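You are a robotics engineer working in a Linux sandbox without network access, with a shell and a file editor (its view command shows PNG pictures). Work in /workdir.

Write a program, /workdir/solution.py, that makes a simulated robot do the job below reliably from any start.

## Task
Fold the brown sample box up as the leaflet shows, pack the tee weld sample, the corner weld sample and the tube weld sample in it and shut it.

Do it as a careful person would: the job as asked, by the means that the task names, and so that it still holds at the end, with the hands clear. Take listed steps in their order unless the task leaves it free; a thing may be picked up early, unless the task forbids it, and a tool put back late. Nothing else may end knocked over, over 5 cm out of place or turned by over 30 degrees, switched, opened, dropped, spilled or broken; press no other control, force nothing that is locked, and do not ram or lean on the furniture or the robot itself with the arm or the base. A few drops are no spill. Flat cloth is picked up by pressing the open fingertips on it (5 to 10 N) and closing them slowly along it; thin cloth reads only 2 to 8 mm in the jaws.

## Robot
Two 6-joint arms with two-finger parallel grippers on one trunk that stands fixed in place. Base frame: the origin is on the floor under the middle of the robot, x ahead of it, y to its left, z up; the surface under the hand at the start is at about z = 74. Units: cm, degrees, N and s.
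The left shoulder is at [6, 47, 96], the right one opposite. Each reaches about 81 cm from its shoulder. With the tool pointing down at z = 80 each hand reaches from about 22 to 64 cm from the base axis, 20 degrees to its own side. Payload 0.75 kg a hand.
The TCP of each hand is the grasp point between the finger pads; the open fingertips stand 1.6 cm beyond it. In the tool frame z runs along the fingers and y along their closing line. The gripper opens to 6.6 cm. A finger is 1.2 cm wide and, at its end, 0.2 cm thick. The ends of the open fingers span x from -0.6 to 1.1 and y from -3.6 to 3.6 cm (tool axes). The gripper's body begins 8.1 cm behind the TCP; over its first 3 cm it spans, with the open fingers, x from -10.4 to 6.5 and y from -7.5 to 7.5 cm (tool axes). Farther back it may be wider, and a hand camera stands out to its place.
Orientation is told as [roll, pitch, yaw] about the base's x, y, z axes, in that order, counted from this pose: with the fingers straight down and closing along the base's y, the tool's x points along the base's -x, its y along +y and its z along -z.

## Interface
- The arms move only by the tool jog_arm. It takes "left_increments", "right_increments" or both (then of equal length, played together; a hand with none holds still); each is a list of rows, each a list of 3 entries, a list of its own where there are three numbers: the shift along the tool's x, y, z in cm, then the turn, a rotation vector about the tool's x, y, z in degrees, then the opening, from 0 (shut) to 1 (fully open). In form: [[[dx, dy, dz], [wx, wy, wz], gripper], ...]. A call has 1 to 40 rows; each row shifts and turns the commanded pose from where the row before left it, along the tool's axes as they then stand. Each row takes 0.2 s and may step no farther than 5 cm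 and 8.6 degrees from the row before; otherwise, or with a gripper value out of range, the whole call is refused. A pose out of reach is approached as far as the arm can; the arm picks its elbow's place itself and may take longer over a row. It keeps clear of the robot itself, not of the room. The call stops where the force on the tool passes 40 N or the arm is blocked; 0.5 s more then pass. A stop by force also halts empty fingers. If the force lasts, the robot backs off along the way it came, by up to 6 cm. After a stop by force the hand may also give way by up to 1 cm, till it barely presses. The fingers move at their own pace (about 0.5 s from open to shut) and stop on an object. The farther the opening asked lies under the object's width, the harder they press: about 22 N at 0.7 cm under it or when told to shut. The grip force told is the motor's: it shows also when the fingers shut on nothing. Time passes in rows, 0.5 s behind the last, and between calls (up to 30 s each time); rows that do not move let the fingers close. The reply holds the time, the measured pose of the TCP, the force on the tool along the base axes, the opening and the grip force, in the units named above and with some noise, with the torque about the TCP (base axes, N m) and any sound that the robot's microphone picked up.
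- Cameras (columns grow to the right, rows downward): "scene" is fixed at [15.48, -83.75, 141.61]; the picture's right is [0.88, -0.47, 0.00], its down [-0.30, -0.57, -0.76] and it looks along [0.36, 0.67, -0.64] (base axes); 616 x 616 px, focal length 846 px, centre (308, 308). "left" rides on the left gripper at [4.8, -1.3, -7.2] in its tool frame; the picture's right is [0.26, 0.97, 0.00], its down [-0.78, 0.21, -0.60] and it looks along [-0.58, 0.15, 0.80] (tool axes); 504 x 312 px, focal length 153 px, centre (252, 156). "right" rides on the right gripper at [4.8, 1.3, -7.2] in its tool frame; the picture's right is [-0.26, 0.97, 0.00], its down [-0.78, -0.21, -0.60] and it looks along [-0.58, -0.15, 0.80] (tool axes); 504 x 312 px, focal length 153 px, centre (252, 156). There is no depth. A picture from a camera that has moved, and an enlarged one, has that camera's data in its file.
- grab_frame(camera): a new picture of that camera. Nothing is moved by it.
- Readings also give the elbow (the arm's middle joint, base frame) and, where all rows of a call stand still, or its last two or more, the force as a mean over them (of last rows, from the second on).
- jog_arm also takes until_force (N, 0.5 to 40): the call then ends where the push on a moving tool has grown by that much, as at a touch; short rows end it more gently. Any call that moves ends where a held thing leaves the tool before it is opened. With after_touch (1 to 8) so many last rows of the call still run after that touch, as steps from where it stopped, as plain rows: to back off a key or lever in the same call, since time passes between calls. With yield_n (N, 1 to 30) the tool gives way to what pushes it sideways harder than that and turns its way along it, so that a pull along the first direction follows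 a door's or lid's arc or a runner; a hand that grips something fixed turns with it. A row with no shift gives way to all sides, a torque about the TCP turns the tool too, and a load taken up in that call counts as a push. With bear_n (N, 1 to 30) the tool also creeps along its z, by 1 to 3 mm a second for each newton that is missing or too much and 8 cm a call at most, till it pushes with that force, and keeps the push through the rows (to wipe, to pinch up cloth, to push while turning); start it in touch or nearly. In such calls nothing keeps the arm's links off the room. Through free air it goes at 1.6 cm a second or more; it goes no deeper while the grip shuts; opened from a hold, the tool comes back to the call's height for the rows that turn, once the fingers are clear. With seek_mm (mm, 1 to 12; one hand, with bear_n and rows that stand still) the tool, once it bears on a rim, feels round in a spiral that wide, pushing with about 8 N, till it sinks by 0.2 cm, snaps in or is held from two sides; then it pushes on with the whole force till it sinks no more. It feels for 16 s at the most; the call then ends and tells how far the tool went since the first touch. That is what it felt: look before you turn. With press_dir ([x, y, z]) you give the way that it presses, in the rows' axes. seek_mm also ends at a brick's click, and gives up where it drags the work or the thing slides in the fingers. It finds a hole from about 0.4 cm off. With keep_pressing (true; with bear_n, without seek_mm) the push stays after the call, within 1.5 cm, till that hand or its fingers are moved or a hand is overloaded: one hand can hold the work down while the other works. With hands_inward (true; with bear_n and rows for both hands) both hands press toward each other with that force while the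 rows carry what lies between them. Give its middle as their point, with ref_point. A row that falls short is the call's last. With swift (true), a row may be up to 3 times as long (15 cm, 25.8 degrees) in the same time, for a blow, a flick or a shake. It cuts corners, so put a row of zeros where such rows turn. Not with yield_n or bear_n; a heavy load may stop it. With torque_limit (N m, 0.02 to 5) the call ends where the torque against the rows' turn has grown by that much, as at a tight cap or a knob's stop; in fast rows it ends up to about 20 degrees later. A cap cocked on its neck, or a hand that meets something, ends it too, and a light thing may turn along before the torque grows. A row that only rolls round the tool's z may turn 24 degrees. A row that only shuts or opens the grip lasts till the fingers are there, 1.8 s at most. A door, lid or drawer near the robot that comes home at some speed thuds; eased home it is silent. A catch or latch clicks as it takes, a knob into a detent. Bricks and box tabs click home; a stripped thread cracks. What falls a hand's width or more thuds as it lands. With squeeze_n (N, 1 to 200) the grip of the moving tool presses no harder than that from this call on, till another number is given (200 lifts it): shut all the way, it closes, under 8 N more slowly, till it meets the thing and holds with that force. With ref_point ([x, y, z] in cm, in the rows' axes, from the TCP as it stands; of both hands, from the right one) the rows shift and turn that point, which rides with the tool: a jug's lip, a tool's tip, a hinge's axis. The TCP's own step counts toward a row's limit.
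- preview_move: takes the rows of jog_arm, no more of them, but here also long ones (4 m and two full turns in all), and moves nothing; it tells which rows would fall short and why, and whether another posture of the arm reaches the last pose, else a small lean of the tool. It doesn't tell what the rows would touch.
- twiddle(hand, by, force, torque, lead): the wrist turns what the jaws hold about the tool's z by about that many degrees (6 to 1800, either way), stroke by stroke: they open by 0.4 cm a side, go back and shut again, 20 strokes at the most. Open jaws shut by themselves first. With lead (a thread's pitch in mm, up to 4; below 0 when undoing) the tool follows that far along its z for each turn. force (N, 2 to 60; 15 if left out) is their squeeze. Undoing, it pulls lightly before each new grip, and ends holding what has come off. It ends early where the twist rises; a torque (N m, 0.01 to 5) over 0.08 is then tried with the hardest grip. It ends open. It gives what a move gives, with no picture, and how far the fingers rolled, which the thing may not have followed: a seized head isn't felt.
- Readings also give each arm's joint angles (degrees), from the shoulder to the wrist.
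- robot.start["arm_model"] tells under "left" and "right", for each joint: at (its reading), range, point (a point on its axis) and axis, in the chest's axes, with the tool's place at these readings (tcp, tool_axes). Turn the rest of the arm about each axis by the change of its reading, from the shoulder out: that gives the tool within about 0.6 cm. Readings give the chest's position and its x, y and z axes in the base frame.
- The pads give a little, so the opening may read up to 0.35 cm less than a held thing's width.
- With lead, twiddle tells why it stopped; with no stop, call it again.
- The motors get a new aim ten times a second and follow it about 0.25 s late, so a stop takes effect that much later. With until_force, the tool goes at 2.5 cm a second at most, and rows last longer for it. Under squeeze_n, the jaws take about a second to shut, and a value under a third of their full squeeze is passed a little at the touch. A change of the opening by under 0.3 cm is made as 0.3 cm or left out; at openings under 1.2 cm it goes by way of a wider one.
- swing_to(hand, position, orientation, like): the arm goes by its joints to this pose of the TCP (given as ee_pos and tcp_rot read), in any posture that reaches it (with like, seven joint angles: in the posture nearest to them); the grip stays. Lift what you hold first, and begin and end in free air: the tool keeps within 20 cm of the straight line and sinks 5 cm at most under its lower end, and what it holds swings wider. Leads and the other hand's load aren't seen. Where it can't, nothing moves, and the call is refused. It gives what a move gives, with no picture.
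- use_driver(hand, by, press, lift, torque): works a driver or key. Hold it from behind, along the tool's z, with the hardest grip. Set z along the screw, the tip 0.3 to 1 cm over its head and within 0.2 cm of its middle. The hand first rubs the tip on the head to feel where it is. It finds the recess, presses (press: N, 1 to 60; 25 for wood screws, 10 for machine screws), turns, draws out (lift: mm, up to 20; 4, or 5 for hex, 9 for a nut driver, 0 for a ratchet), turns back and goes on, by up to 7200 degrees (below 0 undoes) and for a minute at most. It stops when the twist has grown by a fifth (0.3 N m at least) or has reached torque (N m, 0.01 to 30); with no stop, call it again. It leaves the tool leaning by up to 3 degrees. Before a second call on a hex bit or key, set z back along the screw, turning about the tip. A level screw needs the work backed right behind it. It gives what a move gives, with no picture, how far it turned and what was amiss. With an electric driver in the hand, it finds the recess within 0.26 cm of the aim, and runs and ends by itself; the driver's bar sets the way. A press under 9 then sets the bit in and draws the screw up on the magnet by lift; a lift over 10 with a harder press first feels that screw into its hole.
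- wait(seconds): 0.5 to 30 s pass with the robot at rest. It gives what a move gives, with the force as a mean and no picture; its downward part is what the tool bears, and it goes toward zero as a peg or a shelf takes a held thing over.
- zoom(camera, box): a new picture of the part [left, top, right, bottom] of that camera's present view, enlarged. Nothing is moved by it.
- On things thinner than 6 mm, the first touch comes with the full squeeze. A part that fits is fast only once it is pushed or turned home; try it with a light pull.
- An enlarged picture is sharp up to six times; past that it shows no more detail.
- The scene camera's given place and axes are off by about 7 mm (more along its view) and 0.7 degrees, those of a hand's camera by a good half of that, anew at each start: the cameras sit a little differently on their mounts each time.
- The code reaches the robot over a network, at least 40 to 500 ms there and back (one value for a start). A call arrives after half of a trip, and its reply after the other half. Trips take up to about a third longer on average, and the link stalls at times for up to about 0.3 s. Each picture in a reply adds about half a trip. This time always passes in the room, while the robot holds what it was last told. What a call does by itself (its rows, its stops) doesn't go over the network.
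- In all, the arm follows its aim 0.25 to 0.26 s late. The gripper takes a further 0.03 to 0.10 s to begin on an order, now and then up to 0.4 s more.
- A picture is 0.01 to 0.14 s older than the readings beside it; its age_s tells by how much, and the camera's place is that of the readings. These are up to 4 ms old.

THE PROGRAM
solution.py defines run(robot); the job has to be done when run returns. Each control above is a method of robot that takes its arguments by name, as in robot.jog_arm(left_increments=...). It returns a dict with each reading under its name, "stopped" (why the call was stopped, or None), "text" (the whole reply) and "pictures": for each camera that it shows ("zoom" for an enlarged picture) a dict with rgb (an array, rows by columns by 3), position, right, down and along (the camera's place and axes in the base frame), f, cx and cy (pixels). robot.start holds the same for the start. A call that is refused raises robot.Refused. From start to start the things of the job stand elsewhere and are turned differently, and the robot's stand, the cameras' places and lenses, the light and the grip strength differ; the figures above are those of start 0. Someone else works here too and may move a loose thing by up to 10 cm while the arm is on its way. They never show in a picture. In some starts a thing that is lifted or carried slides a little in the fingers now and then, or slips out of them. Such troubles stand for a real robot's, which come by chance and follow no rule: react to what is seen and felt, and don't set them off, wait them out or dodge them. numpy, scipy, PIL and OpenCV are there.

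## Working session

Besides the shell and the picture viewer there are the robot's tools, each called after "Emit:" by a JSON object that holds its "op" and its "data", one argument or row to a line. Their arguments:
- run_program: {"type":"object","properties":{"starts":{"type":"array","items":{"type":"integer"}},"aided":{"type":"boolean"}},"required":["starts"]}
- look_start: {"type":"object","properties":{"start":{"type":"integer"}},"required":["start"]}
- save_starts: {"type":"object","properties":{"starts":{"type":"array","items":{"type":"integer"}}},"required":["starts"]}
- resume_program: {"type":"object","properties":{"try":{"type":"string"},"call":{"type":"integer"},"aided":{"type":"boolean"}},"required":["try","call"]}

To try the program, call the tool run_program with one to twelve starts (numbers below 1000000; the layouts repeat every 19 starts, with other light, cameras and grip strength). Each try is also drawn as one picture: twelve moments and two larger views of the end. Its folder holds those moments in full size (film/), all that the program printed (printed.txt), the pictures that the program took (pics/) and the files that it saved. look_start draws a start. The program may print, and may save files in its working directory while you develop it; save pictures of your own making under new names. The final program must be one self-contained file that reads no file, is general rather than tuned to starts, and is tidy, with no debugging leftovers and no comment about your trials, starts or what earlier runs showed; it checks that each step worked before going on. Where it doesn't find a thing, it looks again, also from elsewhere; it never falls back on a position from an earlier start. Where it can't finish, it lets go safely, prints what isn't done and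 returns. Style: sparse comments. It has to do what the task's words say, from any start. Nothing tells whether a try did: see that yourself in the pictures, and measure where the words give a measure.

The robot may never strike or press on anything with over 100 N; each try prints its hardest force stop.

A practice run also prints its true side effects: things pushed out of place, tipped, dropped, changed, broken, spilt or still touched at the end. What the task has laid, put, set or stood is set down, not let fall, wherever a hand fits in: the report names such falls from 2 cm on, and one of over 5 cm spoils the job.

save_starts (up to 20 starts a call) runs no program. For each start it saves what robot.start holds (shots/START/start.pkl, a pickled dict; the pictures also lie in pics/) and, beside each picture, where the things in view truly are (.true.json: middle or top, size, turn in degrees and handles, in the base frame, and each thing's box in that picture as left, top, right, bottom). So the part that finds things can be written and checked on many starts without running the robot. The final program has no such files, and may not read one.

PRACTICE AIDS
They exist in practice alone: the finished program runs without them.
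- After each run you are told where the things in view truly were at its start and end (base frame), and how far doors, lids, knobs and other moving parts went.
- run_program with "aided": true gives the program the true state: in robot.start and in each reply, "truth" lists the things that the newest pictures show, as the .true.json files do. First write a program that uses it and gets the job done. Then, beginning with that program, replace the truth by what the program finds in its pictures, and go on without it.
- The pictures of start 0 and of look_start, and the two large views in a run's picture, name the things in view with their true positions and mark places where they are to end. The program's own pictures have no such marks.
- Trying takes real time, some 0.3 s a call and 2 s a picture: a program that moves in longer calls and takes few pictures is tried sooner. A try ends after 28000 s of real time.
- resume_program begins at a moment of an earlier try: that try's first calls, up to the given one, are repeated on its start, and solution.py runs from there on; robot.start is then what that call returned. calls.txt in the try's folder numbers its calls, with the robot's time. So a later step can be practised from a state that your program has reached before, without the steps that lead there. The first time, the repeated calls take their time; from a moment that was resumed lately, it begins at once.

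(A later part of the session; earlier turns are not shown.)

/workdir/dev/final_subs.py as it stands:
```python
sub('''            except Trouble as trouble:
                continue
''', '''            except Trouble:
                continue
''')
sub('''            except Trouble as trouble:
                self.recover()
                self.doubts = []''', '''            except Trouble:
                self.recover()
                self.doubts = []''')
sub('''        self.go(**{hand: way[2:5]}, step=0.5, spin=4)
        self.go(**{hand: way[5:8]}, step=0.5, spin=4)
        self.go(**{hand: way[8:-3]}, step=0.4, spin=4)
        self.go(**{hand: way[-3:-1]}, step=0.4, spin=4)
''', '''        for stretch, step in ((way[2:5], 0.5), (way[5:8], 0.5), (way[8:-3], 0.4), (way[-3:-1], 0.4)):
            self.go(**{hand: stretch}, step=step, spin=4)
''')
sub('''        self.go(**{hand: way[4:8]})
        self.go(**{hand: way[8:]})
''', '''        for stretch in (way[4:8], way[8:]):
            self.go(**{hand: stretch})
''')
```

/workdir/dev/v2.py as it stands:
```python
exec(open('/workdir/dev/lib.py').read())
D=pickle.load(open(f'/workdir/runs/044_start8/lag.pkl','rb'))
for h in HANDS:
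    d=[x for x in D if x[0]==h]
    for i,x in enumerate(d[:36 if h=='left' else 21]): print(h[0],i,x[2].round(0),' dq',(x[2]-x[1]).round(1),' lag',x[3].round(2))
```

```bash
cd /workdir && cat src/h_pack.py src/i_all.py
```

```text
# ---------------------------------------------------------------- the samples

SLOTS = {'tee': (-5, 0.3), 'corner': (0, 0.3), 'tube': (5, 0.3)}
JAWS = {'tee': (0.1, 2.4), 'corner': (0.1, 2.4), 'tube': (1.8, 4.6)}
GRIP_TILTS = [(a, 0) for a in (0, 15, -15, 28, -28, 40, -40, 52, -52)] + list(product((0, 20, -20), (9, -9, 18, -18)))
DETOURS = [[]] + [[(x * s, y) for x, y in stops[first:]] for s in SIDES for first in (0, 1)
                  for stops in ([(13.8, 24), (13.8, 7), (9, 0.5)], [(19, 18), (19, 0)])]


class Packer(Lidder):
    def carry_line(self, name, goal, via):
        """The places (x, y, yaw), in the box's axes, by which a sample gets to a goal."""
        start = vec(*self.box.local((*self.samples[name][:2], TABLE))[:2], wrap(self.samples[name][2] - self.box.place[2]))
        stops, t = np.array([start[:2], *via, goal[:2]]), np.linspace(0, 1, 12)
        along = np.r_[0, np.cumsum(length(np.diff(stops, axis=0)) + 0.01)]
        return np.stack([*(np.interp(t * along[-1], along, c) for c in stops.T), start[2] + (goal[2] - start[2]) * t], 1)

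    def transfer_way(self, name, course, turned, tilt):
        """The jaws take a sample by its upright part and carry it low, round the lid and over the wall."""
        R, way = tool(turned) @ ry(tilt[0]), []
        low, line = 0.85 + lowest(R), self.carry_line(name, *course)
        skews = tilt[1] * np.linspace(1, -2, len(line)).clip(0)
        for (x, y, _), A, skew, S in zip(line, rz(line[:, 2]), skews, rx(skews)):
            high = (5 if self.locked and abs(x) < 20 and abs(y) < 17 else 2.8) + abs(skew) / 20
            way.append((vec(x, y, low + high) + A[:, 1] * SAMPLES[name][2], A @ R @ S, 0, NO_PUSH))
        first, last = ((vec(*p[:2], low + abs(R[2, 1]) * JAWS[name][1] / 4), R, JAWS[name][1] / SPAN, NO_PUSH) for p, R, _, _ in (way[0], way[-1]))
        return [(first[0] + UP * 7, *first[1:]), first, *way, last]

    def plan_transfer(self, name, goals, vias):
        def clear(course):
            load = np.array([(*self.box.world((x, y, 5.8)), 4) for x, y, _ in self.carry_line(name, *course)])
            return self.inland(load).min() > min(2, *self.inland(load[[0, -1]])) - 0.5 - 2.5 * self.whim and apart(load[1:], np.r_[lid, self.leaflet]) > 0

        best, walls, lid = (-np.inf, None), self.card_balls(above=1), self.card_balls(above=4.6)
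        courses = list(filter(clear, product(goals, vias)))
        if not courses:
            return None
        ways = Ways(partial(self.transfer_way, name),
                    lambda course, turned, tilt: abs(tilt[0]) / 14 + abs(tilt[1]) / 8 + len(course[1]) / 6 + 5 * (abs(tilt[0]) > 45),
                    courses, range(0, 360, 45 if name == 'tube' else 180), GRIP_TILTS)
        ways.cost += length(np.diff(ways.p, axis=1)).sum(1) / 40 + length(np.diff(ways.R[..., 0], axis=1)).sum(1) / 5
        for hand in HANDS:
            other = self.rig[OTHER[hand]]
            idle = other.balls(other.solve(*self.aside(other.name)[:2]), 1)
            kinds, bodies, margins = self.postures(hand, ways)
            scores = np.minimum(margins, 3) - ways.cost[kinds] - self.whim * self.rng.random(len(kinds))
            for i in np.argsort(-scores):
                if scores[i] > best[0]:
                    balls = np.linspace(bodies[i, :-1, 0], bodies[i, 1:, 0], 3, endpoint=False)
                    gap = min(apart(balls, lid).min() - 0.5, apart(balls[..., 6:, :], walls).min(), apart(balls, idle).min() - 1)
                    if gap > 0:
                        best = max(best, (scores[i] + min(gap - 2, 0), (hand, ways.kinds[kinds[i]])), key=lambda b: b[0])
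        return best[1]

    def peer(self, hand, spot, askew):
        """A hand's goal above a spot, its jaws turned as near as may be to a bearing."""
        ways = Ways(lambda facing, lean, towards: [(self.box.local(vec(*spot[:2], TABLE + 10)), self.box.axes.T @ tool(facing, lean, towards), 1, NO_PUSH)],
                    lambda facing, lean, towards: lean / 25 + abs(sin(facing - askew)) * 2, range(0, 360, 20), (0, 20, 40), range(0, 360, 45))
        kinds, bodies, margins = self.postures(hand, ways)
        if len(kinds):
            arm = self.rig[hand]
            turned = np.abs(arm.solve(self.box.world(ways.p[kinds, 0]), self.box.axes @ ways.R[kinds, 0]) - arm.q).max(1)
            margins = np.minimum(margins, apart(bodies[:, 0, 0], self.card_balls(above=1)))
            return ways.way(*ways.kinds[kinds[(np.minimum(margins, 3) - ways.cost[kinds] - turned / 200).argmax()]])[0]

    def search(self, name):
        """Looks for a sample round its last known place, then all over the table."""
        last = self.samples.pop(name, None)
        spots = [] if last is None else [last]
        for spot in spots + [(32, 25), (32, -25), (48, 18), (48, -18), (35, 0), (55, 0), (30, 42), (30, -42), (50, -38)]:
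            hand, views = HANDS[int(spot[1] < 0)], []
            for askew in (0, 90):
                goal = self.peer(hand, spot, askew)
                if goal:
                    self.hover(**{hand: (goal[0] + UP * 5, *goal[1:]), OTHER[hand]: self.local_aside(OTHER[hand])})
                    views.append(self.view(hand))
            if name in self.spot_samples(views + [self.view('scene')], name):
                return
        raise Trouble('the %s sample is not to be found' % name)

    def elbow_room(self, name, spots, card):
        """How far spots lie from whatever a sample should not touch, and how far from the nearer shoulder."""
        things = [(card, 6.3), (self.leaflet, 9)] + [(place[None], 8) for other, place in self.samples.items() if other != name]
        slack = np.min([gap_to(points, spots) - gap for points, gap in things] + [self.inland(spots) - 4.5, spots[:, 0] - 24], 0)
        return slack, gap_to(np.array([arm.shoulder for arm in self.rig.arms.values()]), spots)

    def nudge_plan(self, name):
        def way(heading, facing, lean, towards):
            R, ahead = tool(heading + facing, lean, heading + towards), bearing(heading)
            p = self.box.local(start + bearing(yaw + 90) * SAMPLES[name][2]) + UP * (0.8 + lowest(R)) - ahead * (2.3 + 1.1 * (name == 'tube'))
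            return [(p + ahead * far + UP * z, R, 0.2, NO_PUSH) for far, z in ((0, 7), (0, 0), (8.5, 0), (7.5, 0), (7.5, 7))]

        start, yaw = vec(*self.samples[name][:2], TABLE), self.samples[name][2]
        headings = yaw + (np.arange(0, 360, 20) if name == 'tube' else vec(65, 90, 115, -65, -90, -115))
        slack, reach = self.elbow_room(name, start + 7 * rz(headings)[..., 0], self.box.spots())
        headings = headings[np.argsort(np.abs(reach - 42) - 3 * np.minimum(slack, 0))[:3]] - self.box.place[2]
        return Ways(way, lambda heading, facing, lean, towards: lean / 20 + abs(sin(facing)) + (heading != headings[0]),
                    headings, range(0, 360, 45), (10, 25, 40, 55), range(0, 360, 30), check=slice(3))

    def nudge(self, name):
        """Pushes a sample that no hand can grip where it lies some way along the table."""
        ways = self.nudge_plan(name)
        choice = self.share(ways)
        if not choice:
            raise Trouble('no hand can reach the %s sample' % name)
        note('nudge', choice)
        hand, way = choice[1], ways.way(*choice[2])
        self.let_go()
        self.hover(**{hand: way[0], OTHER[hand]: self.local_aside(OTHER[hand])})
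        self.go(**{hand: way[1:]}, step=0.8)
        self.samples[name][:2] += 7 * bearing(choice[2][0] + self.box.place[2])[:2]
        self.search(name)

    def transfer(self, name, choice):
        if not choice:
            return self.nudge(name)
        (hand, kind), expected = choice, self.samples[name]
        note('transfer', name, choice)
        arm, way = self.rig[hand], self.transfer_way(name, *kind)
        self.let_go()
        self.hover(**{hand: self.peer(hand, expected, expected[2] + 90) or way[0], OTHER[hand]: self.local_aside(OTHER[hand])})
        views = [self.view(hand)]
        self.hover(**{hand: (*way[0][:2], 0.8)})
        if name not in self.spot_samples(views + [self.view(hand)], name, 16):
            return self.search(name)
        place, period = self.samples[name], {'tee': 180, 'corner': 360, 'tube': 90}[name]
        place[2] -= period * np.round((place[2] - expected[2]) / period)
        if Box(place).off(expected) > 4:
            return
        way, (x, y, yaw) = self.transfer_way(name, *kind), kind[0][0]
        self.go(**{hand: [(way[1][0] + UP * 3, *way[1][1:]), way[1]]}, free=True)
        self.go(**{hand: (None, None, 0)}, rest=3)
        self.rig.carrying = hand
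        self.handled.discard(name)
        try:
            for leg, step in ((way[2], 1), (way[3:-1], 1.6), ((way[-1][0] + UP * 1.2,), 1), ((way[-1][0] + UP * 0.1 + UP * 0.2 * bool(self.locked),), 0.5)):
                note('  gap', arm.gap)
                if arm.gap < JAWS[name][0]:
                    raise Trouble('the %s sample is not in the jaws' % name)
                self.go(**{hand: leg}, step=step, free=step > 0.5)
        except Trouble:
            if arm.gap > JAWS[name][0]:
                k = 2 + np.argmin([length(point[0][:2] - self.tip(hand)[:2]) for point in way[2:-1]])
                self.go(**{hand: way[k:1:-1] + [(way[1][0] + UP * 0.1,)]}, step=1)
            self.samples[name] = vec(*arm.pose()[0][:2], place[2])
            raise
        self.rig.carrying = None
        self.handled.add(name)
        self.samples[name] = vec(*self.box.world((x, y, 0))[:2], self.box.place[2] + yaw)
        self.go(**{hand: [(None, None, way[-1][2] * 0.85), (), (), (way[-1][0] + UP * 9,)]})
        self.go(**{hand: (None, None, 0.8)})
        if name not in self.spot_samples([self.view(hand)], name, 16):
            self.search(name)

    def packed(self, name):
        if name not in self.samples or name not in self.handled:
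            return False
        x, y, yaw = self.samples[name]
        corners = self.box.local(vec(x, y, TABLE) + sample_parts(name)[0] @ rz(-yaw))
        return (np.abs(corners[:, :2] - (0, 0.2)) < (8.2, 4.2)).all()

    def plan_rest(self, name, swept, liking):
        """The way to the best liked of the free spots that lie clear of the card."""
        spots, yaw = GRID[::5, ::5].reshape(-1, 3), wrap(self.samples[name][2] - self.box.place[2])
        slack, reach = self.elbow_room(name, spots, swept)
        slack = np.min([slack, reach - 22, 65 - reach], 0)
        costs = gap_to(liking[None], spots) - 5 * np.minimum(slack, 2) + 2 * np.maximum(reach - 56, 0)
        spots = spots[slack > 0][np.argsort(costs[slack > 0])]
        for i in range(0, min(len(spots), 64), 8):
            choice = self.plan_transfer(name, [(*self.box.local(spot)[:2], yaw + twist) for spot in spots[i:i + 8] for twist in (0, 60, -60)], [[]])
            if choice:
                return choice

    def pack(self, name):
        """Takes a sample to its place in the box or, if no hand can do that, to a spot nearer to it."""
        if name not in self.samples:
            return self.search(name)
        self.relook()
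        goals = [(*SLOTS[name], yaw) for yaw in range(-270, 271, 90 if name == 'tube' else 180)]
        nearer = self.box.origin + bearing(self.rng.uniform(0, 360)) * 20 * (self.whim > 1.5)
        self.transfer(name, self.plan_transfer(name, goals, DETOURS) or self.plan_rest(name, self.box.spots(), nearer))

    def in_the_way(self, name, swept):
        return name not in self.samples or gap_to(swept, self.samples[name]) < 5.5 - self.whim

    def park(self, name, swept):
        """Sets a sample down clear of where the card will be."""
        if name not in self.samples:
            return self.search(name)
        self.transfer(name, self.plan_rest(name, swept, self.samples[name]))

# ---------------------------------------------------------------- the whole job

FEET = {stage: [(s * x, y, 0) for x, y in points for s in SIDES] for stage, points in {
    'ears': [(15, -2), (15, 2), (7, -4)], 'front': [(9, -8.5)], 'roll': [(9, -7.5)],
    'back': [(6, -3.5), (6, 20)], 'leaves': [(6, -3.5), (6, 20)], 'lid': [(6, -5.5)]}.items()}


class Job(Packer):
    def choose_place(self, stage, angles, liked, plans):
        """Notes the place nearest to the liked one where the table bears the box and the hands can do a stage's steps."""
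        now, best = self.box, (-np.inf, None)
        self.box = Box(now.place, angles)
        plans = [plan() for plan in plans]
        changes = np.array(list(product(np.arange(-12, 12.1, 1.5), np.arange(-18, 18.1, 1.5), range(-24, 25, 6))))
        for cost, place in sorted(zip(length(changes / (7, 7, 20)), liked + changes), key=lambda c: c[0]):
            if 2 - cost <= best[0]:
                break
            self.box = Box(place, angles)
            if self.inland(self.box.world(FEET[stage])).min() > 0 and apart(self.card_balls(), self.leaflet) > 1:
                margin = 2
                for i, plan in enumerate(plans):
                    margin = min(margin, (self.share(*plan) or [-np.inf])[0])
                    if margin - cost <= best[0]:
                        plans.insert(0, plans.pop(i))
                        break
                else:
                    best = (margin - cost, place)
        self.box = now
        note('place', stage, best)
        if best[1] is None:
            raise Trouble('there is no room to fold the box')
        self.places[stage] = best[1]

    def plan_places(self, side=1):
        """Where each stage is done: with the lid pointing ahead and to the left or, failing that, to the right."""
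        def liked(x, y, yaw):
            return vec(x, y * side, 90 + side * (yaw - 90))

        tray = {**WALLS, **TRAY}
        try:
            self.choose_place('ears', {**WALLS, **dict.fromkeys(EARS, -30)}, liked(37.5, -5, -42),
                              [partial(self.side_plan, s) for s in SIDES] + [partial(self.ear_plan, name) for name in EARS])
            self.choose_place('front', WALLS, liked(42, 0, -52), [partial(self.tilt_plan, 'front')])
            self.choose_place('roll', {**WALLS, 'front': 44}, liked(39.5, -2.5, -44), [self.roll_plan, self.right_plan])
            self.choose_place('back', tray, liked(38, 0, -36), [partial(self.tilt_plan, 'back')])
            self.choose_place('leaves', {**tray, 'back': 42}, liked(34, -6, -36),
                              [partial(plan, name) for plan in (self.bend_plan, self.crease_plan) for name in LEAVES])
            self.choose_place('lid', {**tray, 'back': 40, 'flap': 60, **dict.fromkeys(LEAVES[:2], 95)}, liked(35, -1, -33), [self.shut_plan, self.stop_plan])
        except Trouble:
            if side < 0:
                raise
            self.plan_places(-1)

    def placed(self, stage, within):
        return self.box.off(self.places[stage]) < (within if self.inland(self.box.world(FEET[stage])).min() > -1 else 1.3)

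    def bring(self, stage, within):
        """Drags or carries the box to the place for a stage, unless it is near enough."""
        for strokes in range(14):
            if self.placed(stage, within):
                return
            (self.carry if self.locked else self.drag)(self.places[stage])
            within = max(1.3, 0.3 * strokes)
        raise Trouble('the box does not come to its place')

    def insist(self, what, step, done, stage=None, tries=4):
        """Repeats a step until it has worked: after trouble from a fresh look, and at another place if this one is cramped."""
        cramped = None
        for attempt in range(tries):
            if not self.doubts and done():
                break
            self.whim = 0.4 * attempt
            try:
                if self.doubts:
                    self.relook()
                if stage and cramped:
                    self.choose_place(stage, self.box.angles, self.box.place, [lambda: cramped.plan])
                if stage and not done():
                    self.bring(stage, 0 if cramped else 3)
                cramped = None
                if not done():
                    note('STEP', what, attempt)
                    step()
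            except Trouble as trouble:
                note('TROUBLE', what, trouble)
                print('Trouble in trying to %s: %s.' % (what, trouble))
                snap(self)
                cramped = trouble if isinstance(trouble, Cramped) else None
                self.recover()
        failed, self.whim = self.doubts or not done(), 0
        if failed:
            raise Trouble('could not ' + what)

    def settle(self, stage):
        self.insist('bring the box within reach', partial(self.bring, stage, 1.3), partial(self.placed, stage, 1.3))

    def clear_the_way(self):
        stops = [self.box.place, *self.drag_stops(self.places['ears']), *self.places.values()]
        swept = np.concatenate([Box(a).towards(b, t).bent(TRAY if i >= len(stops) - 4 else {}).spots()[::2]
                                for i, (a, b) in enumerate(zip(stops, stops[1:])) for t in np.linspace(0, 1, 9)])
        for name in SAMPLES:
            self.insist('put the %s sample aside' % name, partial(self.park, name, swept), lambda: not self.in_the_way(name, swept), tries=8)

    def reached(self, name, angle):
        return lambda: self.box.angles[name] > angle

    def prepare(self):
        self.find_things()
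        views = self.take_stock(4)
        self.table = table_sides(views)
        self.spot_samples(views)
        self.plan_places()
        save(self, 'survey')
        self.clear_the_way()
        save(self, 'cleared')
        self.settle('ears')
        self.take_stock(4)

    def fold_sides(self):
        for s in SIDES:
            self.insist('fold a side up', partial(self.fold_side, s), lambda: ('side', s) in self.creased and self.box.angles['side', s] > 74,
                        'ears', tries=9)
        save(self, 'sides')
        for name in EARS:
            self.insist('fold an ear in', partial(self.fold_ear, name), self.reached(name, 62), 'ears')

    def fold_front(self):
        self.insist('raise the front wall', partial(self.raise_wall, 'front'), self.reached('front', 30), 'front', tries=5)
        save(self, 'raised')
        self.insist('lock the front wall', self.lock_front, lambda: self.locked, 'roll', tries=7)

    def lock_front(self):
        self.right_sides()
        self.roll_front()

    def fold_back(self):
        self.insist('raise the back wall', partial(self.raise_wall, 'back'), lambda: self.box.angles['back'] + self.box.angles['base'] > 33, 'back')

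    def fold_leaf(self, name):
        (self.bend if self.box.angles[name] < 24 else self.crease)(name)

    def fold_leaves(self):
        for least in ((24, 24, 24), (90, 90, 50)):
            for name, angle in zip(LEAVES, least):
                self.insist('fold the wings and the flap', partial(self.fold_leaf, name), self.reached(name, angle), 'leaves', tries=5)
            save(self, 'leaves%d' % angle)

    def pack_all(self):
        self.insist('set the tray down', self.lower, lambda: self.box.angles['base'] < 10)
        self.settle('lid')
        save(self, 'carried')
        for name in [*SAMPLES] * 2:
            self.insist('pack the %s sample' % name, partial(self.pack, name), partial(self.packed, name), tries=9)

    def shut_lid(self):
        self.insist('shut the lid', self.shut, lambda: self.box.angles['back'] + self.box.angles['lid'] > 166, 'lid')
        self.withdraw()


STAGES = {'finding the things': Job.prepare, 'folding the sides and ears': Job.fold_sides, 'locking the front wall': Job.fold_front,
          'raising the back wall': Job.fold_back, 'folding the wings and the flap': Job.fold_leaves,
          'packing the samples': Job.pack_all, 'shutting the lid': Job.shut_lid}


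def run(robot):
    job, left = Job(robot), list(STAGES)
    try:
        while left:
            STAGES[left[0]](job)
            left.pop(0)
    except Exception as trouble:
        print('Gave up: %s. Not done: %s.' % (trouble, ', '.join(left)))
        try:
            job.withdraw()
        except Trouble:
            print('The hands could not draw back fully.')
```

```bash
cd /workdir && cat src/e_job.py
```

```text
# ---------------------------------------------------------------- moving about and looking

OTHER = {'left': 'right', 'right': 'left'}
NO_PUSH = (0, 0, 0)


def tool(facing, lean=0., towards=0.):
    """Fingers down with the hand's camera on the side `facing`, the hand then leant over `towards`; both are bearings."""
    return turn(vec(-sin(towards), cos(towards), 0) * lean) @ rz(facing + 180) @ DOWN


def lowest(R):
    """How far a corner of the shut fingertips hangs below their middle."""
    return 0.5 * abs(R[2, 0]) + 0.2 * abs(R[2, 1])


def apart(a, b):
    """The least gap between two sets of balls, over any leading axes."""
    far = (a[..., :3]**2).sum(-1)[..., None] + (b[..., :3]**2).sum(-1)[..., None, :] - 2 * a[..., :3] @ b[..., :3].swapaxes(-1, -2)
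    return (np.sqrt(np.maximum(far, 0)) - a[..., 3:] - b[..., None, :, 3]).min((-1, -2), initial=99)


def as_balls(points, radius=0.3):
    return np.concatenate([points, np.full((*points.shape[:-1], 1), radius)], -1)


def in_step(free):
    """The quickest way through a table of which steps of two routes may be held at once, or None."""
    ways = {(0, 0): [(0, 0)]}
    for i, j in np.argwhere(free):
        before = [ways[k] for k in ((i - 1, j - 1), (i - 1, j), (i, j - 1)) if k in ways]
        if before:
            ways[i, j] = min(before, key=len) + [(i, j)]
    return ways.get((free.shape[0] - 1, free.shape[1] - 1))


def any_angle(name, low, high):
    return [{name: a} for a in range(low, high + 1, 8)]


class Ways:
    """All kinds of a hand's way through waypoints (p, R, opening, push) in the box's axes, and what each kind costs.
    check picks the waypoints to try for room; card gives, for each of them, points of card that go along."""

    def __init__(self, way, cost, *choices, check=slice(None), card=np.zeros((1, 0, 3))):
        self.way, self.kinds, self.card = way, list(product(*choices)), card
        self.cost = np.array([cost(*kind) for kind in self.kinds], float)
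        ways = [way(*kind) for kind in self.kinds]
        self.p, self.R, self.grip, self.push = (np.array([[point[i] for point in way] for way in ways], float)[:, check] for i in range(4))


def tip_holds(spots, away):
    """The shut fingertips press the card on the table."""
    def way(spot, lean, towards, facing):
        R = tool(away + towards + facing, lean, away + towards)
        return [(vec(*spot, 2 * HALF_CARD + lowest(R) + z), R, 0, -force * UP) for z, force in ((5, 0), (1, 0), (0, 0), (0, 16))]

    return Ways(way, lambda spot, lean, towards, facing: 0.005 * lean - 0.3 * cos(facing),
                spots, (12, 26, 40), range(-90, 91, 30), range(0, 360, 45), check=slice(-1, None))


def watch_way(side, distance, facing, lean):
    return [(MIDDLE + bearing(side) * distance + UP * 16, tool(side + facing, lean, side), 1, NO_PUSH)]


WATCHES = Ways(watch_way, lambda side, distance, facing, lean: distance / 16 - lean / 60 + 0.3 * (facing == 0),
               range(0, 360, 30), (15, 22, 29, 38), (0, 70, -70), (0, 18))


class Bench:
    def __init__(self, robot):
        self.robot, self.rig, self.rng = robot, Rig(robot), np.random.default_rng(0)
        self.box = self.anchor = self.holding = self.scene = None
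        self.leaflet, self.table, self.sightings, self.surveyed = np.zeros((0, 4)), None, [], []
        self.samples, self.places, self.doubts, self.locked = {}, {}, [], []
        self.creased, self.handled, self.whim, self.press = set(), set(), 0, 7

    def inland(self, points):
        """How far points lie within the table's edges."""
        return -(points[..., :2] @ self.table[:, :2].T + self.table[:, 2]).max(-1)

    def room(self, bodies):
        """Clearance of an arm from the table, the robot's stand and the leaflet."""
        (x, y, z, radius), foot = np.moveaxis(bodies, -1, 0), self.rig['left'].shoulder
        stand = np.hypot(np.maximum(x - 17.5, 0), np.maximum(z - 83.5, 0)) - radius
        post = np.hypot(np.hypot(x - foot[0], np.abs(y) - foot[1]), np.maximum(z - foot[2] - 2, 0)) - 10.5 - radius
        return np.min([stand.min((-1, -2)), post[..., :len(HAND_BALLS)].min((-1, -2)), (z - radius)[..., 0, 6:].min(-1) - TABLE,
                       apart(bodies[..., 0, :, :], self.leaflet)], 0)

    def card_balls(self, box=None, above=-1):
        points = (box or self.box).spots() if self.box else np.zeros((0, 3))
        return as_balls(points[points[:, 2] > TABLE + above])

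    def postures(self, hand, ways):
        """The kinds of a way that a hand can take, the arm's balls along each, and the margin that each leaves."""
        arm, B = self.rig[hand], self.box.axes
        q = arm.solve(self.box.world(ways.p), B @ ways.R)
        ease = arm.ease(q).min(1) * (np.abs(np.diff(q, axis=1)) < (120, 120, 120, 60, 120, 120)).all((1, 2))
        kinds = np.flatnonzero(ease > 0)
        q, push = q[kinds], ways.push[kinds] @ B.T
        bodies, ease = arm.bodies(q, ways.grip[kinds], push), np.minimum(ease[kinds], arm.ease(arm.commanded(q, push)).min(1) + 2)
        backing = np.where(push[..., 2] < -5, self.inland(self.box.world(ways.p[kinds])) - 1, 99)
        beside = apart(bodies[:, :, 0, 6:], as_balls(self.box.world(ways.card)))
        room = np.concatenate([self.room(some) for some in np.array_split(bodies, len(bodies) // 60 + 1)])
        margins = np.min([ease / 4, room.min(1), backing.min(1), beside.min(1)], 0)
        return kinds[margins > 0], bodies[margins > 0], margins[margins > 0]

    def share(self, ways, holds=None, touching=False, hands=HANDS):
        """The margin, the working hand, the kind of its way and that of the other hand's hold, at their best; or None."""
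        best, choice = -np.inf, None
        for hand in hands:
            kinds, swept, margins = self.postures(hand, ways)
            costs = ways.cost[kinds] - 0.1 * np.minimum(margins, 6) + self.whim * self.rng.random(len(kinds))
            margins, spots, rooms, prices = np.minimum(margins, 3), [0], np.array([3]), 0
            if holds and len(kinds):
                spots, held, rooms = self.postures(OTHER[hand], holds)
                held, prices = held[:, -1], holds.cost[spots] + self.whim * self.rng.random(len(spots))
                if not touching:
                    rooms = np.min([rooms] + [apart(held[:, 0], card) + spare for card, spare in (
                        (self.card_balls(above=1), 1.5), (self.card_balls(above=6), 0.7), (as_balls(self.box.world(ways.card.reshape(-1, 3))), -3))], 0)
                if self.holding and self.holding[0] != hand:
                    p, R = self.holding[1][-1][:2]
                    prices = prices - ((length(holds.p[spots, -1] - p) < 0.01) & (np.abs(holds.R[spots, -1] - R).max((1, 2)) < 0.01))
            for i in np.argsort(costs - margins)[:10 * bool(len(spots))]:
                least = np.minimum(rooms, margins[i])
                if holds and (least - prices).max() - costs[i] > best:
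                    least = np.minimum(least, apart(held, np.concatenate(swept[i], 1)).min(1))
                scores = np.where(least > 0, least - prices - costs[i], -np.inf)
                k = scores.argmax()
                if scores[k] > best:
                    best, choice = scores[k], (least[k], hand, ways.kinds[kinds[i]], holds and holds.kinds[spots[k]])
        return choice

    def agree(self, *plan):
        choice = self.share(*plan)
        if not choice:
            raise Cramped(*plan)
        note('share', choice)
        return choice[1:]

    def route(self, arm, p, R, rise, back):
        """Joint angles along a way that goes up and out to the arm's own side, across by the joints, and back down."""
        def leg(p, R, near):
            top = vec(*p[:2], max(p[2], TABLE + rise))
            return [arm.ik(point, R, near) for point in [p] + [top] * int(top[2] > p[2]) + [top + vec(0, arm.side * back, 0)] * (back > 0)]

        knots = leg(*arm.goal, arm.q + arm.offset) + leg(p, R, arm.solve(p, R))[::-1]
        if any(q is None for q in knots):
            return None
        route = knots[:1]
        for a, b in zip(knots, knots[1:]):
            P, Q = arm.fk(np.linspace(a, b, 5))
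            n = max(length(np.diff(P, axis=0)).max(), length(turn_of(Q[:-1].swapaxes(1, 2) @ Q[1:])).max() / 3.5)
            route += list(np.linspace(a, b, int(np.ceil(n)) + 1)[1:])
        return np.array(route)

    def routes(self, hand, goal, card):
        """A hand's routes that keep clear of the room and the card, with the arm's balls along them."""
        arm, found = self.rig[hand], []
        if goal is None:
            return [([None], arm.bodies(arm.q + arm.offset, arm.grip, arm.push)[None])]
        for back in (0, 7, 15):
            clear = []
            for rise in (0, 7, 10, 14, 19, 25):
                route = self.route(arm, *goal[:2], rise, back) if len(clear) < 2 else None
                if route is not None:
                    balls = arm.bodies(route, max(arm.grip, goal[2]))
                    gaps = np.c_[self.room(balls) - 1, apart(balls[:, 0], card) - 1, balls[:, 0, 0, 2] - TABLE - 5, arm.ease(route) / 4 - 1]
                    if (gaps > np.minimum(np.minimum(gaps[0], gaps[-1]), 0.5) - 0.4).all():
                        clear.append((route, balls))
            found += clear
        return found

    def travel(self, **goals):
        """Takes hands through free air to (p, R, opening), given in the base frame."""
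        card, best = self.card_balls(), None
        pairs = product(*[self.routes(h, goals.get(h), card) for h in HANDS])
        for (left, a), (right, b) in sorted(pairs, key=lambda pair: max(len(route) for route, _ in pair)):
            if best is None or max(len(left), len(right)) < len(best):
                gaps = apart(a[:, None], b).min(-1)
                steps = in_step(gaps > min(2.5, gaps[0, 0] - 0.3, gaps[-1, -1] - 0.3))
                if steps and (best is None or len(steps) < len(best)):
                    best = [{'left': left[i], 'right': right[j]} for i, j in steps]
        if best is None:
            raise Trouble('there is no free way for the hands')
        self.rig.play({h: [(*self.rig[h].fk(step[h]), goals[h][2], np.zeros(3)) for step in best[1:] or best] for h in goals}, free=True, swift=True)

    def aside(self, hand):
        side = self.rig[hand].side
        return vec(28, 32 * side, TABLE + 20), tool(80 * side), 1

    def reach(self, **goals):
        """Like travel, but where no way is free the hands draw back first."""
        try:
            self.travel(**goals)
        except Trouble as trouble:
            if 'free way' not in str(trouble):
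                raise
            self.travel(**{h: self.aside(h) for h in goals})
            self.travel(**goals)

    def hover(self, **goals):
        self.reach(**{h: (self.box.world(p), self.box.axes @ R, grip) for h, (p, R, grip, *_) in goals.items()})

    def go(self, step=1.5, spin=6., free=False, rest=0, gently=False, **ways):
        """Moves hands through waypoints (p, R, opening, push) given in the box's axes; None keeps a value."""
        B = self.box.axes
        maps = (self.box.world, lambda R: B @ R, float, lambda f: B @ vec(*f))
        ways = {h: [[None if v is None else f(v) for v, f in zip(point, maps)] for point in (way if isinstance(way, list) else [way])]
                for h, way in ways.items()}
        self.rig.move(ways, step, spin, free, rest, gently=gently)
        if self.anchor:  # the card goes along with the fingertip that holds it down
            hand, before = self.anchor
            self.anchor = (hand, self.rig[hand].pose()[0])
            self.box = Box(self.box.place + (self.anchor[1] - before) * [1, 1, 0], self.box.angles)

    def tip(self, hand):
        return self.box.local(self.rig[hand].pose()[0])

    def view(self, camera):
        arm = self.rig.arms.get(camera)
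        view = View(self.robot.grab_frame(camera=camera)['pictures'][camera], arm)
        view.eye, view.axes = view.pose(arm.mount, arm.offset) if arm else self.scene or view.given
        return view

    def relook(self, hoped=()):
        """Finds the box afresh, with those angles that the step in hand has left in doubt. Gives how far off it was."""
        views, expected = [self.view(camera) for camera in (*HANDS, 'scene')], self.box.bent(dict(hoped))
        slack = [any_angle(name, int(a) - 48, int(a) + 24) for name, a in expected.angles.items() if abs(a) > 10 and name not in self.locked]
        anything, fits = self.doubts + [STANCES] * bool(self.locked) + slack, []
        passes = [(None, 14, self.doubts), ({}, 14, self.doubts), (None, 4, []), ({}, 14, anything)]
        if expected.angles['lid'] > 20:
            passes.append(({'base': 0, 'back': 44, 'lid': 40}, 14, anything))
        for sought, first, doubts in passes:
            box = expected if sought is None else search_box(views, expected.bent(sought))
            doubted = {name for options in doubts or self.doubts for option in options for name in option}
            for reaches in ((first, first // 2 + 1), (min(first, 6), 3, 2)):
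                for options in doubts:
                    box = likeliest(views, [box] + [box.bent(option) for option in options])
                loose = {k: 8 if k in doubted else 2 for k in CREASES if (box.angles[k] or k in doubted) and k not in self.locked}
                box, matched, missed = place_box(views, box, loose, reaches=reaches)
            looked(self, views, box, matched, missed, sought is not None)
            fits.append(((missed + 20) / (matched + 1), box))
            if missed < 0.15 * (matched - 50):
                break
        misfit, box = min(fits, key=lambda fit: fit[0] * (1 if fit is fits[0] else 1.3))
        if misfit > (0.45 if self.doubts or box.off(expected.place) > 1 else 1.5):
            raise Trouble('the box is not to be seen as it should be')
        self.box, self.doubts = box, []
        return box.off(expected.place)

    def let_go(self):
        if self.holding:
            hand, hold = self.holding
            shift = (self.tip(hand) - hold[-1][0]) * [1, 1, 0]
            self.anchor = self.holding = None
            self.go(**{hand: [(p + shift, *rest) for p, *rest in hold[-2::-1]]})

    def set_up(self, ways, holds=WATCHES):
        """Shares out a step, brings one hand to its start and the other to hold or watch, and looks again."""
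        hand, kind, grip = self.agree(ways, holds)
        other, start, hold = OTHER[hand], ways.way(*kind)[0], holds.way(*grip)
        if self.holding and self.holding[0] == other and all(map(np.allclose, self.holding[1][-1], hold[-1])):
            try:
                self.hover(**{hand: start})
            except Trouble:
                self.let_go()
        else:
            self.let_go()
        if not self.holding:
            self.hover(**{hand: start, other: hold[0]})
        if self.relook() > 2:
            raise Trouble('the box has moved')
        if len(hold) > 1 and not self.holding:
            self.go(**{other: hold[1]}, free=True)
            self.anchor, self.holding = (other, self.rig[other].pose()[0]), (other, hold)
            self.go(**{other: hold[2:]}, step=0.5)
        return hand, *kind

    def withdraw(self):
        """Eases off, lets go of whatever the jaws hold and takes the hands up and away."""
        self.anchor = self.holding = self.rig.carrying = None
        for h, arm in self.rig.arms.items():
            p, R = arm.pose()
            if p[2] < TABLE + 15:
                grip = min(1, arm.gap / SPAN + 0.3) if arm.grip < 0.1 and arm.gap > 0.12 else arm.grip
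                try:
                    self.rig.move({h: [(p, R, None, np.zeros(3)), (None, None, grip), (), (p - 3 * R[:, 2],), (p - 3 * R[:, 2] + 4 * UP,)]})
                except Trouble:
                    continue
        self.travel(**{h: self.aside(h) for h in HANDS})
        if self.rig.adrift:
            self.rig.restate()

    def recover(self):
        """Draws back after trouble and finds the box again; if that fails it stays in doubt."""
        self.doubts = self.doubts or [[]]
        for step in (self.withdraw, self.relook):
            try:
                step()
            except Trouble as trouble:
                note('TROUBLE in recovery', trouble)
                continue


class Surveyor(Bench):
    def sight(self, view, box):
        """Corrects a view's pose by the flat blank. Gives how surely, or None if the blank isn't where it should be."""
        pose = (view.eye, view.axes)
        _, cover, matched, missed = place_camera(view, box)
        if matched > 50 and missed < 0.12 * matched:
            return cover
        view.eye, view.axes = pose

    def find_blank(self, views):
        best = (100, None)
        for box in blank_guesses(views):
            score = 0
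            for view in views:
                pose = (view.eye, view.axes)
                _, _, matched, missed = place_camera(view, box)
                view.eye, view.axes = pose
                score += max(matched - 2 * missed, 0)
            best = max(best, (score, box), key=lambda b: b[0])
        return best[1]

    def find_things(self):
        """Finds the flat blank and the leaflet, from other places too if need be."""
        views = [View(self.robot.start['pictures'][camera], self.rig.arms.get(camera)) for camera in ('scene', *HANDS)]
        for x, y, facing in ((28, 32, 80), (28, 14, 0), (30, 36, 150), (28, 32, 80)):
            self.box = self.find_blank(views)
            if self.box:
                for view in views:
                    self.sight(view, self.box)
                self.leaflet = find_leaflet(views)
                if len(self.leaflet):
                    return
            self.travel(**{h: (vec(x, y * arm.side, TABLE + 27), tool(facing * arm.side), 1) for h, arm in self.rig.arms.items()})
            views = [self.view(camera) for camera in ('scene', *HANDS)]
        if not self.box:
            raise Trouble('could not find the blank')

    def outlooks(self, hand, count):
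        """Postures from which a hand's camera sees much of the blank, unlike each other and in a short round."""
        arm, draw = self.rig[hand], partial(self.rng.uniform, size=1500)
        R = np.array(list(map(tool, draw(-110, 110) + 90 * arm.side, draw(0, 35), draw(0, 360))))
        p = self.box.world(MIDDLE) + np.outer(draw(8, 18), UP) + rz(90 * arm.side + draw(-70, 70))[..., 0] * draw(0, 28)[:, None]
        q = arm.solve(p, R)
        fit = np.flatnonzero((arm.ease(q) > 10) & (self.room(arm.bodies(np.nan_to_num(q), 1)) > 3))
        if len(fit) < count:
            raise Trouble('the %s hand cannot look at the blank' % hand)
        rim = self.box.world(np.concatenate([panel.corners for panel in PANELS.values()]))
        d = (rim - (p + R @ arm.camera[0])[:, None]) @ R @ arm.camera[1]
        u, v = np.moveaxis(d[..., :2] / np.maximum(d[..., 2:], 0.1), -1, 0)
        seen = (np.abs(u) < 1.55) & (v > -0.97) & ((v < -0.3) | (np.abs(u) < 0.3) & (v < 0.5))
        fit = sorted(fit, key=lambda i: -(seen[i] / np.maximum(length(d[i]), 22)).sum())[:max(len(fit) // 4, count)]
        chosen = fit[:1]
        while len(chosen) < count:
            chosen.append(max(fit, key=lambda i: length((q[chosen] - q[i]) * [2, 2, 2, 1, 1, 0.5]).min()))
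        return [(p[i], R[i], 1) for i in sorted(chosen, key=lambda i: q[i, 5], reverse=bool(q[chosen, 5].mean() < arm.q[5]))]

    def survey(self, count):
        """Looks at the flat blank from several sides, which also tells how the arms and cameras truly sit."""
        before, sightings = self.view('scene'), []
        for h in HANDS:
            for i, goal in enumerate(self.outlooks(h, count)):
                self.reach(**{h: goal}, **({} if i else {OTHER[h]: self.aside(OTHER[h])}))
                view = self.view(h)
                sightings.append((view, self.sight(view, self.box), len(self.surveyed)))
        self.travel(**{h: self.aside(h) for h in HANDS})
        after = self.view('scene')
        changed = (before.kind * after.kind < 0).sum() / max(after.card.sum(), 1)
        sightings = [s for s in sightings if s[1] is not None]
        note('survey', len(sightings), changed)
        if changed > 0.02 or any(sum(s[0].arm.name == h for s in sightings) < count / 2 for h in HANDS):
            return None
        self.sightings += sightings
        self.surveyed = calibrate(self.rig.arms, self.sightings, self.surveyed + [self.box])
        self.box, views = self.surveyed[-1], [view for view, _, _ in sightings]
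        for arm in self.rig.arms.values():
            arm.goal = arm.pose()
        for view in views:
            view.eye, view.axes = view.pose(view.arm.mount, view.arm.offset)
        place_camera(after, self.box, 1.2, 1.2)
        self.scene = (after.eye, after.axes)
        return views + [after] + [self.view(h) for h in HANDS]

    def take_stock(self, count):
        for _ in range(4):
            try:
                views = self.survey(count)
                if views:
                    return views
            except Trouble as trouble:
                note('TROUBLE survey', trouble)
                self.recover()
                self.doubts = []
            self.box = self.find_blank([self.view(camera) for camera in ('scene', *HANDS)]) or self.box
        raise Trouble('could not get a steady look at the blank')

    def spot_samples(self, views, sought=None, within=99):
        """Notes the samples that the views show on the table, or near the sought one. A sample that has been handled keeps its name."""
        def needed(name, place):
            here = {other for other, old in self.samples.items() if length(old[:2] - place[:2]) < 2.5}
            if name in here:
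                return 0.42 if name in self.handled else 0.48
            return 9 if (here | {name} - {sought}) & self.handled else 0.6 if sought else 0.5

        allowed = (self.inland(GRID) > 0) & (length(GRID[..., :2]) < 80) & (gap_to(self.leaflet, GRID) > 5)
        found = find_samples(views, self.box, allowed & (length(GRID[..., :2] - self.samples.get(sought, UP)[:2]) < within), needed)
        for name, place in found.items():
            for other, old in list(self.samples.items()):
                if other not in found and length(old[:2] - place[:2]) < 2.5:
                    self.samples[other] = self.samples.get(name)
            self.samples = {k: v for k, v in self.samples.items() if v is not None}
        self.samples.update(found)
        spotted(self, views, found)
        return found
```

```bash
cd /workdir && python3 dev/final.py /tmp/v2.py; diff /tmp/v2.py solution.py; ls runs/112_start1007; head -30 runs/112_start1007/calls.txt; wc -l runs/11[23]_*/calls.txt
```

```text
never read: {'paper', 'run', '__getitem__', 'brown'}
2057 lines; longest 160
1707c1707
< GRIP_TILTS = [(a, 0) for a in (0, 15, -15, 28, -28, 40, -40, 52, -52)] + list(product((0, 20, -20), (9, -9, 18, -18)))
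---
> GRIP_TILTS = [(a, 0) for a in (0, 15, -15, 28, -28, 40, -40)] + list(product((0, 20, -20), (9, -9, 18, -18)))
1740,1741c1740
<         ways = Ways(partial(self.transfer_way, name),
<                     lambda course, turned, tilt: abs(tilt[0]) / 14 + abs(tilt[1]) / 8 + len(course[1]) / 6 + 5 * (abs(tilt[0]) > 45),
---
>         ways = Ways(partial(self.transfer_way, name), lambda course, turned, tilt: abs(tilt[0]) / 14 + abs(tilt[1]) / 8 + len(course[1]) / 6,
1973d1971
<                 print('Trouble in trying to %s: %s.' % (what, trouble))
calls.txt
film
film.png
pics
printed.txt
solution.py
1 2.6 s grab_frame
2 5.2 s jog_arm
3 5.3 s grab_frame
4 7.2 s jog_arm
5 7.3 s grab_frame
6 8.9 s jog_arm
7 9.1 s grab_frame
8 11.1 s jog_arm
9 11.2 s grab_frame
10 14.7 s jog_arm
11 14.9 s grab_frame
12 17.1 s jog_arm
13 17.2 s grab_frame
14 20.2 s jog_arm
15 20.3 s grab_frame
16 24.6 s jog_arm
17 24.8 s grab_frame
18 29.9 s jog_arm
19 30.1 s grab_frame
20 32.2 s grab_frame
21 32.4 s grab_frame
22 64.5 s jog_arm
23 64.6 s grab_frame
24 66.8 s jog_arm
25 67.0 s grab_frame
26 70.6 s jog_arm
27 72.0 s jog_arm
28 74.0 s jog_arm
29 76.5 s jog_arm
30 78.4 s jog_arm
   474 runs/112_start1000/calls.txt
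   516 runs/112_start1001/calls.txt
   508 runs/112_start1002/calls.txt
   520 runs/112_start1003/calls.txt
   510 runs/112_start1004/calls.txt
   471 runs/112_start1005/calls.txt
   511 runs/112_start1006/calls.txt
   609 runs/112_start1007/calls.txt
   534 runs/112_start1008/calls.txt
   471 runs/112_start1009/calls.txt
   468 runs/112_start1010/calls.txt
   532 runs/112_start1011/calls.txt
   433 runs/113_start1012/calls.txt
   451 runs/113_start1013/calls.txt
   522 runs/113_start1014/calls.txt
   570 runs/113_start1015/calls.txt
   551 runs/113_start1016/calls.txt
   440 runs/113_start1017/calls.txt
   506 runs/113_start1018/calls.txt
   516 runs/113_start1019/calls.txt
   561 runs/113_start1020/calls.txt
   557 runs/113_start1021/calls.txt
   563 runs/113_start1026/calls.txt
   479 runs/113_start1036/calls.txt
 12273 total
```

```bash
cd /workdir && cat dev/mk.sh; cat dev/quiet.py; cat dev/tr.sh; ls dev | head -100; ls runs/111_start230; cat dev/final_subs.py
```

```text
#!/bin/sh
# mk.sh [UNTIL] ["checkpoint.pkl ..."] [extra.py]
cd /workdir; cat src/*.py dev/dbg.py $3 > solution.py
python3 - "$1" $2 >> solution.py <<'EOP'
import sys,base64,zlib,pickle
print('UNTIL=%r'%sys.argv[1])
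B=[open(f,'rb').read() for f in sys.argv[2:]]
print('STATE=%r'%([base64.b64encode(zlib.compress(b)).decode() for b in B] or None))
for f,b in zip(sys.argv[2:],B): print(f,'resume at call',pickle.loads(b)['n'],file=sys.stderr)
EOP
python3 -m py_compile solution.py

def snap(j,p=(0,0,2),half=18,tag='',*vals): note('  snap',stamp(j),tag,*vals)
def peek(j,tag,*vals): note('  peek',stamp(j),tag,*vals)
#!/bin/sh
cd /workdir; for r in runs/$1_*; do echo "== $(basename $r): $(grep -c STEP $r/log.txt) steps; retries: $(grep -E '^STEP .* [1-9]$' $r/log.txt | awk '{printf "%s-%s ", $2,$4}')"; grep -E "TROUBLE|GAVE|CRASH" $r/log.txt | cut -c1-${W:-130} | uniq -c | head -${2:-6}; done
base.py
blank.py
ck.py
dbg.py
e1.py
e10.py
e11.py
e2.py
e3.py
e31.py
e32.py
e4.py
e5.py
e6.py
e7.py
e70.py
e8.py
e9.py
ends.py
f1.py
f2.py
f3.py
f3_air.py
f4.py
f5.py
fake.py
final.py
final_subs.py
final_v1.py
g1.py
g_lid_air.py
geom.py
h1.py
h2.py
hulls.pkl
inside.py
kin.py
last.sh
leaflets.pkl
lg.sh
lib.py
lib0.py
log.sh
looks.py
lr.sh
mk.sh
mock.py
mont.py
outl.py
p.py
pnp.py
q1.py
quiet.py
rect.py
rl.sh
showlook.py
showscene.py
t1.py
t10.py
t11.py
t2.py
t3.py
t4.py
t5.py
t6.py
t7.py
t8.py
t9.py
top.py
tr.sh
u1.py
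u2.py
u3.py
u4.py
u5.py
u6.py
u7.py
v1.py
v2.py
w1.py
w2.py
w3.py
w4.py
x1.py
x2.py
x20.py
x21.py
x3.py
x30.py
x33.py
x34.py
x35.py
x4.py
x40.py
x5.py
x6.py
x7.py
y1.py
y2.py
y3.py
calls.txt
ck_carried.pkl
ck_cleared.pkl
ck_fold_back.pkl
ck_fold_front.pkl
ck_fold_leaves.pkl
ck_fold_sides.pkl
ck_leaves24.pkl
ck_leaves50.pkl
ck_pack_all.pkl
ck_prepare.pkl
ck_raised.pkl
ck_shut_lid.pkl
ck_sides.pkl
ck_survey.pkl
film
film.png
log.txt
looks.pkl
pics
printed.txt
solution.py
sub('''            except Trouble as trouble:
                continue
''', '''            except Trouble:
                continue
''')
sub('''            except Trouble as trouble:
                self.recover()
                self.doubts = []''', '''            except Trouble:
                self.recover()
                self.doubts = []''')
sub('''        self.go(**{hand: way[2:5]}, step=0.5, spin=4)
        self.go(**{hand: way[5:8]}, step=0.5, spin=4)
        self.go(**{hand: way[8:-3]}, step=0.4, spin=4)
        self.go(**{hand: way[-3:-1]}, step=0.4, spin=4)
''', '''        for stretch, step in ((way[2:5], 0.5), (way[5:8], 0.5), (way[8:-3], 0.4), (way[-3:-1], 0.4)):
            self.go(**{hand: stretch}, step=step, spin=4)
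''')
sub('''        self.go(**{hand: way[4:8]})
        self.go(**{hand: way[8:]})
''', '''        for stretch in (way[4:8], way[8:]):
            self.go(**{hand: stretch})
''')
```

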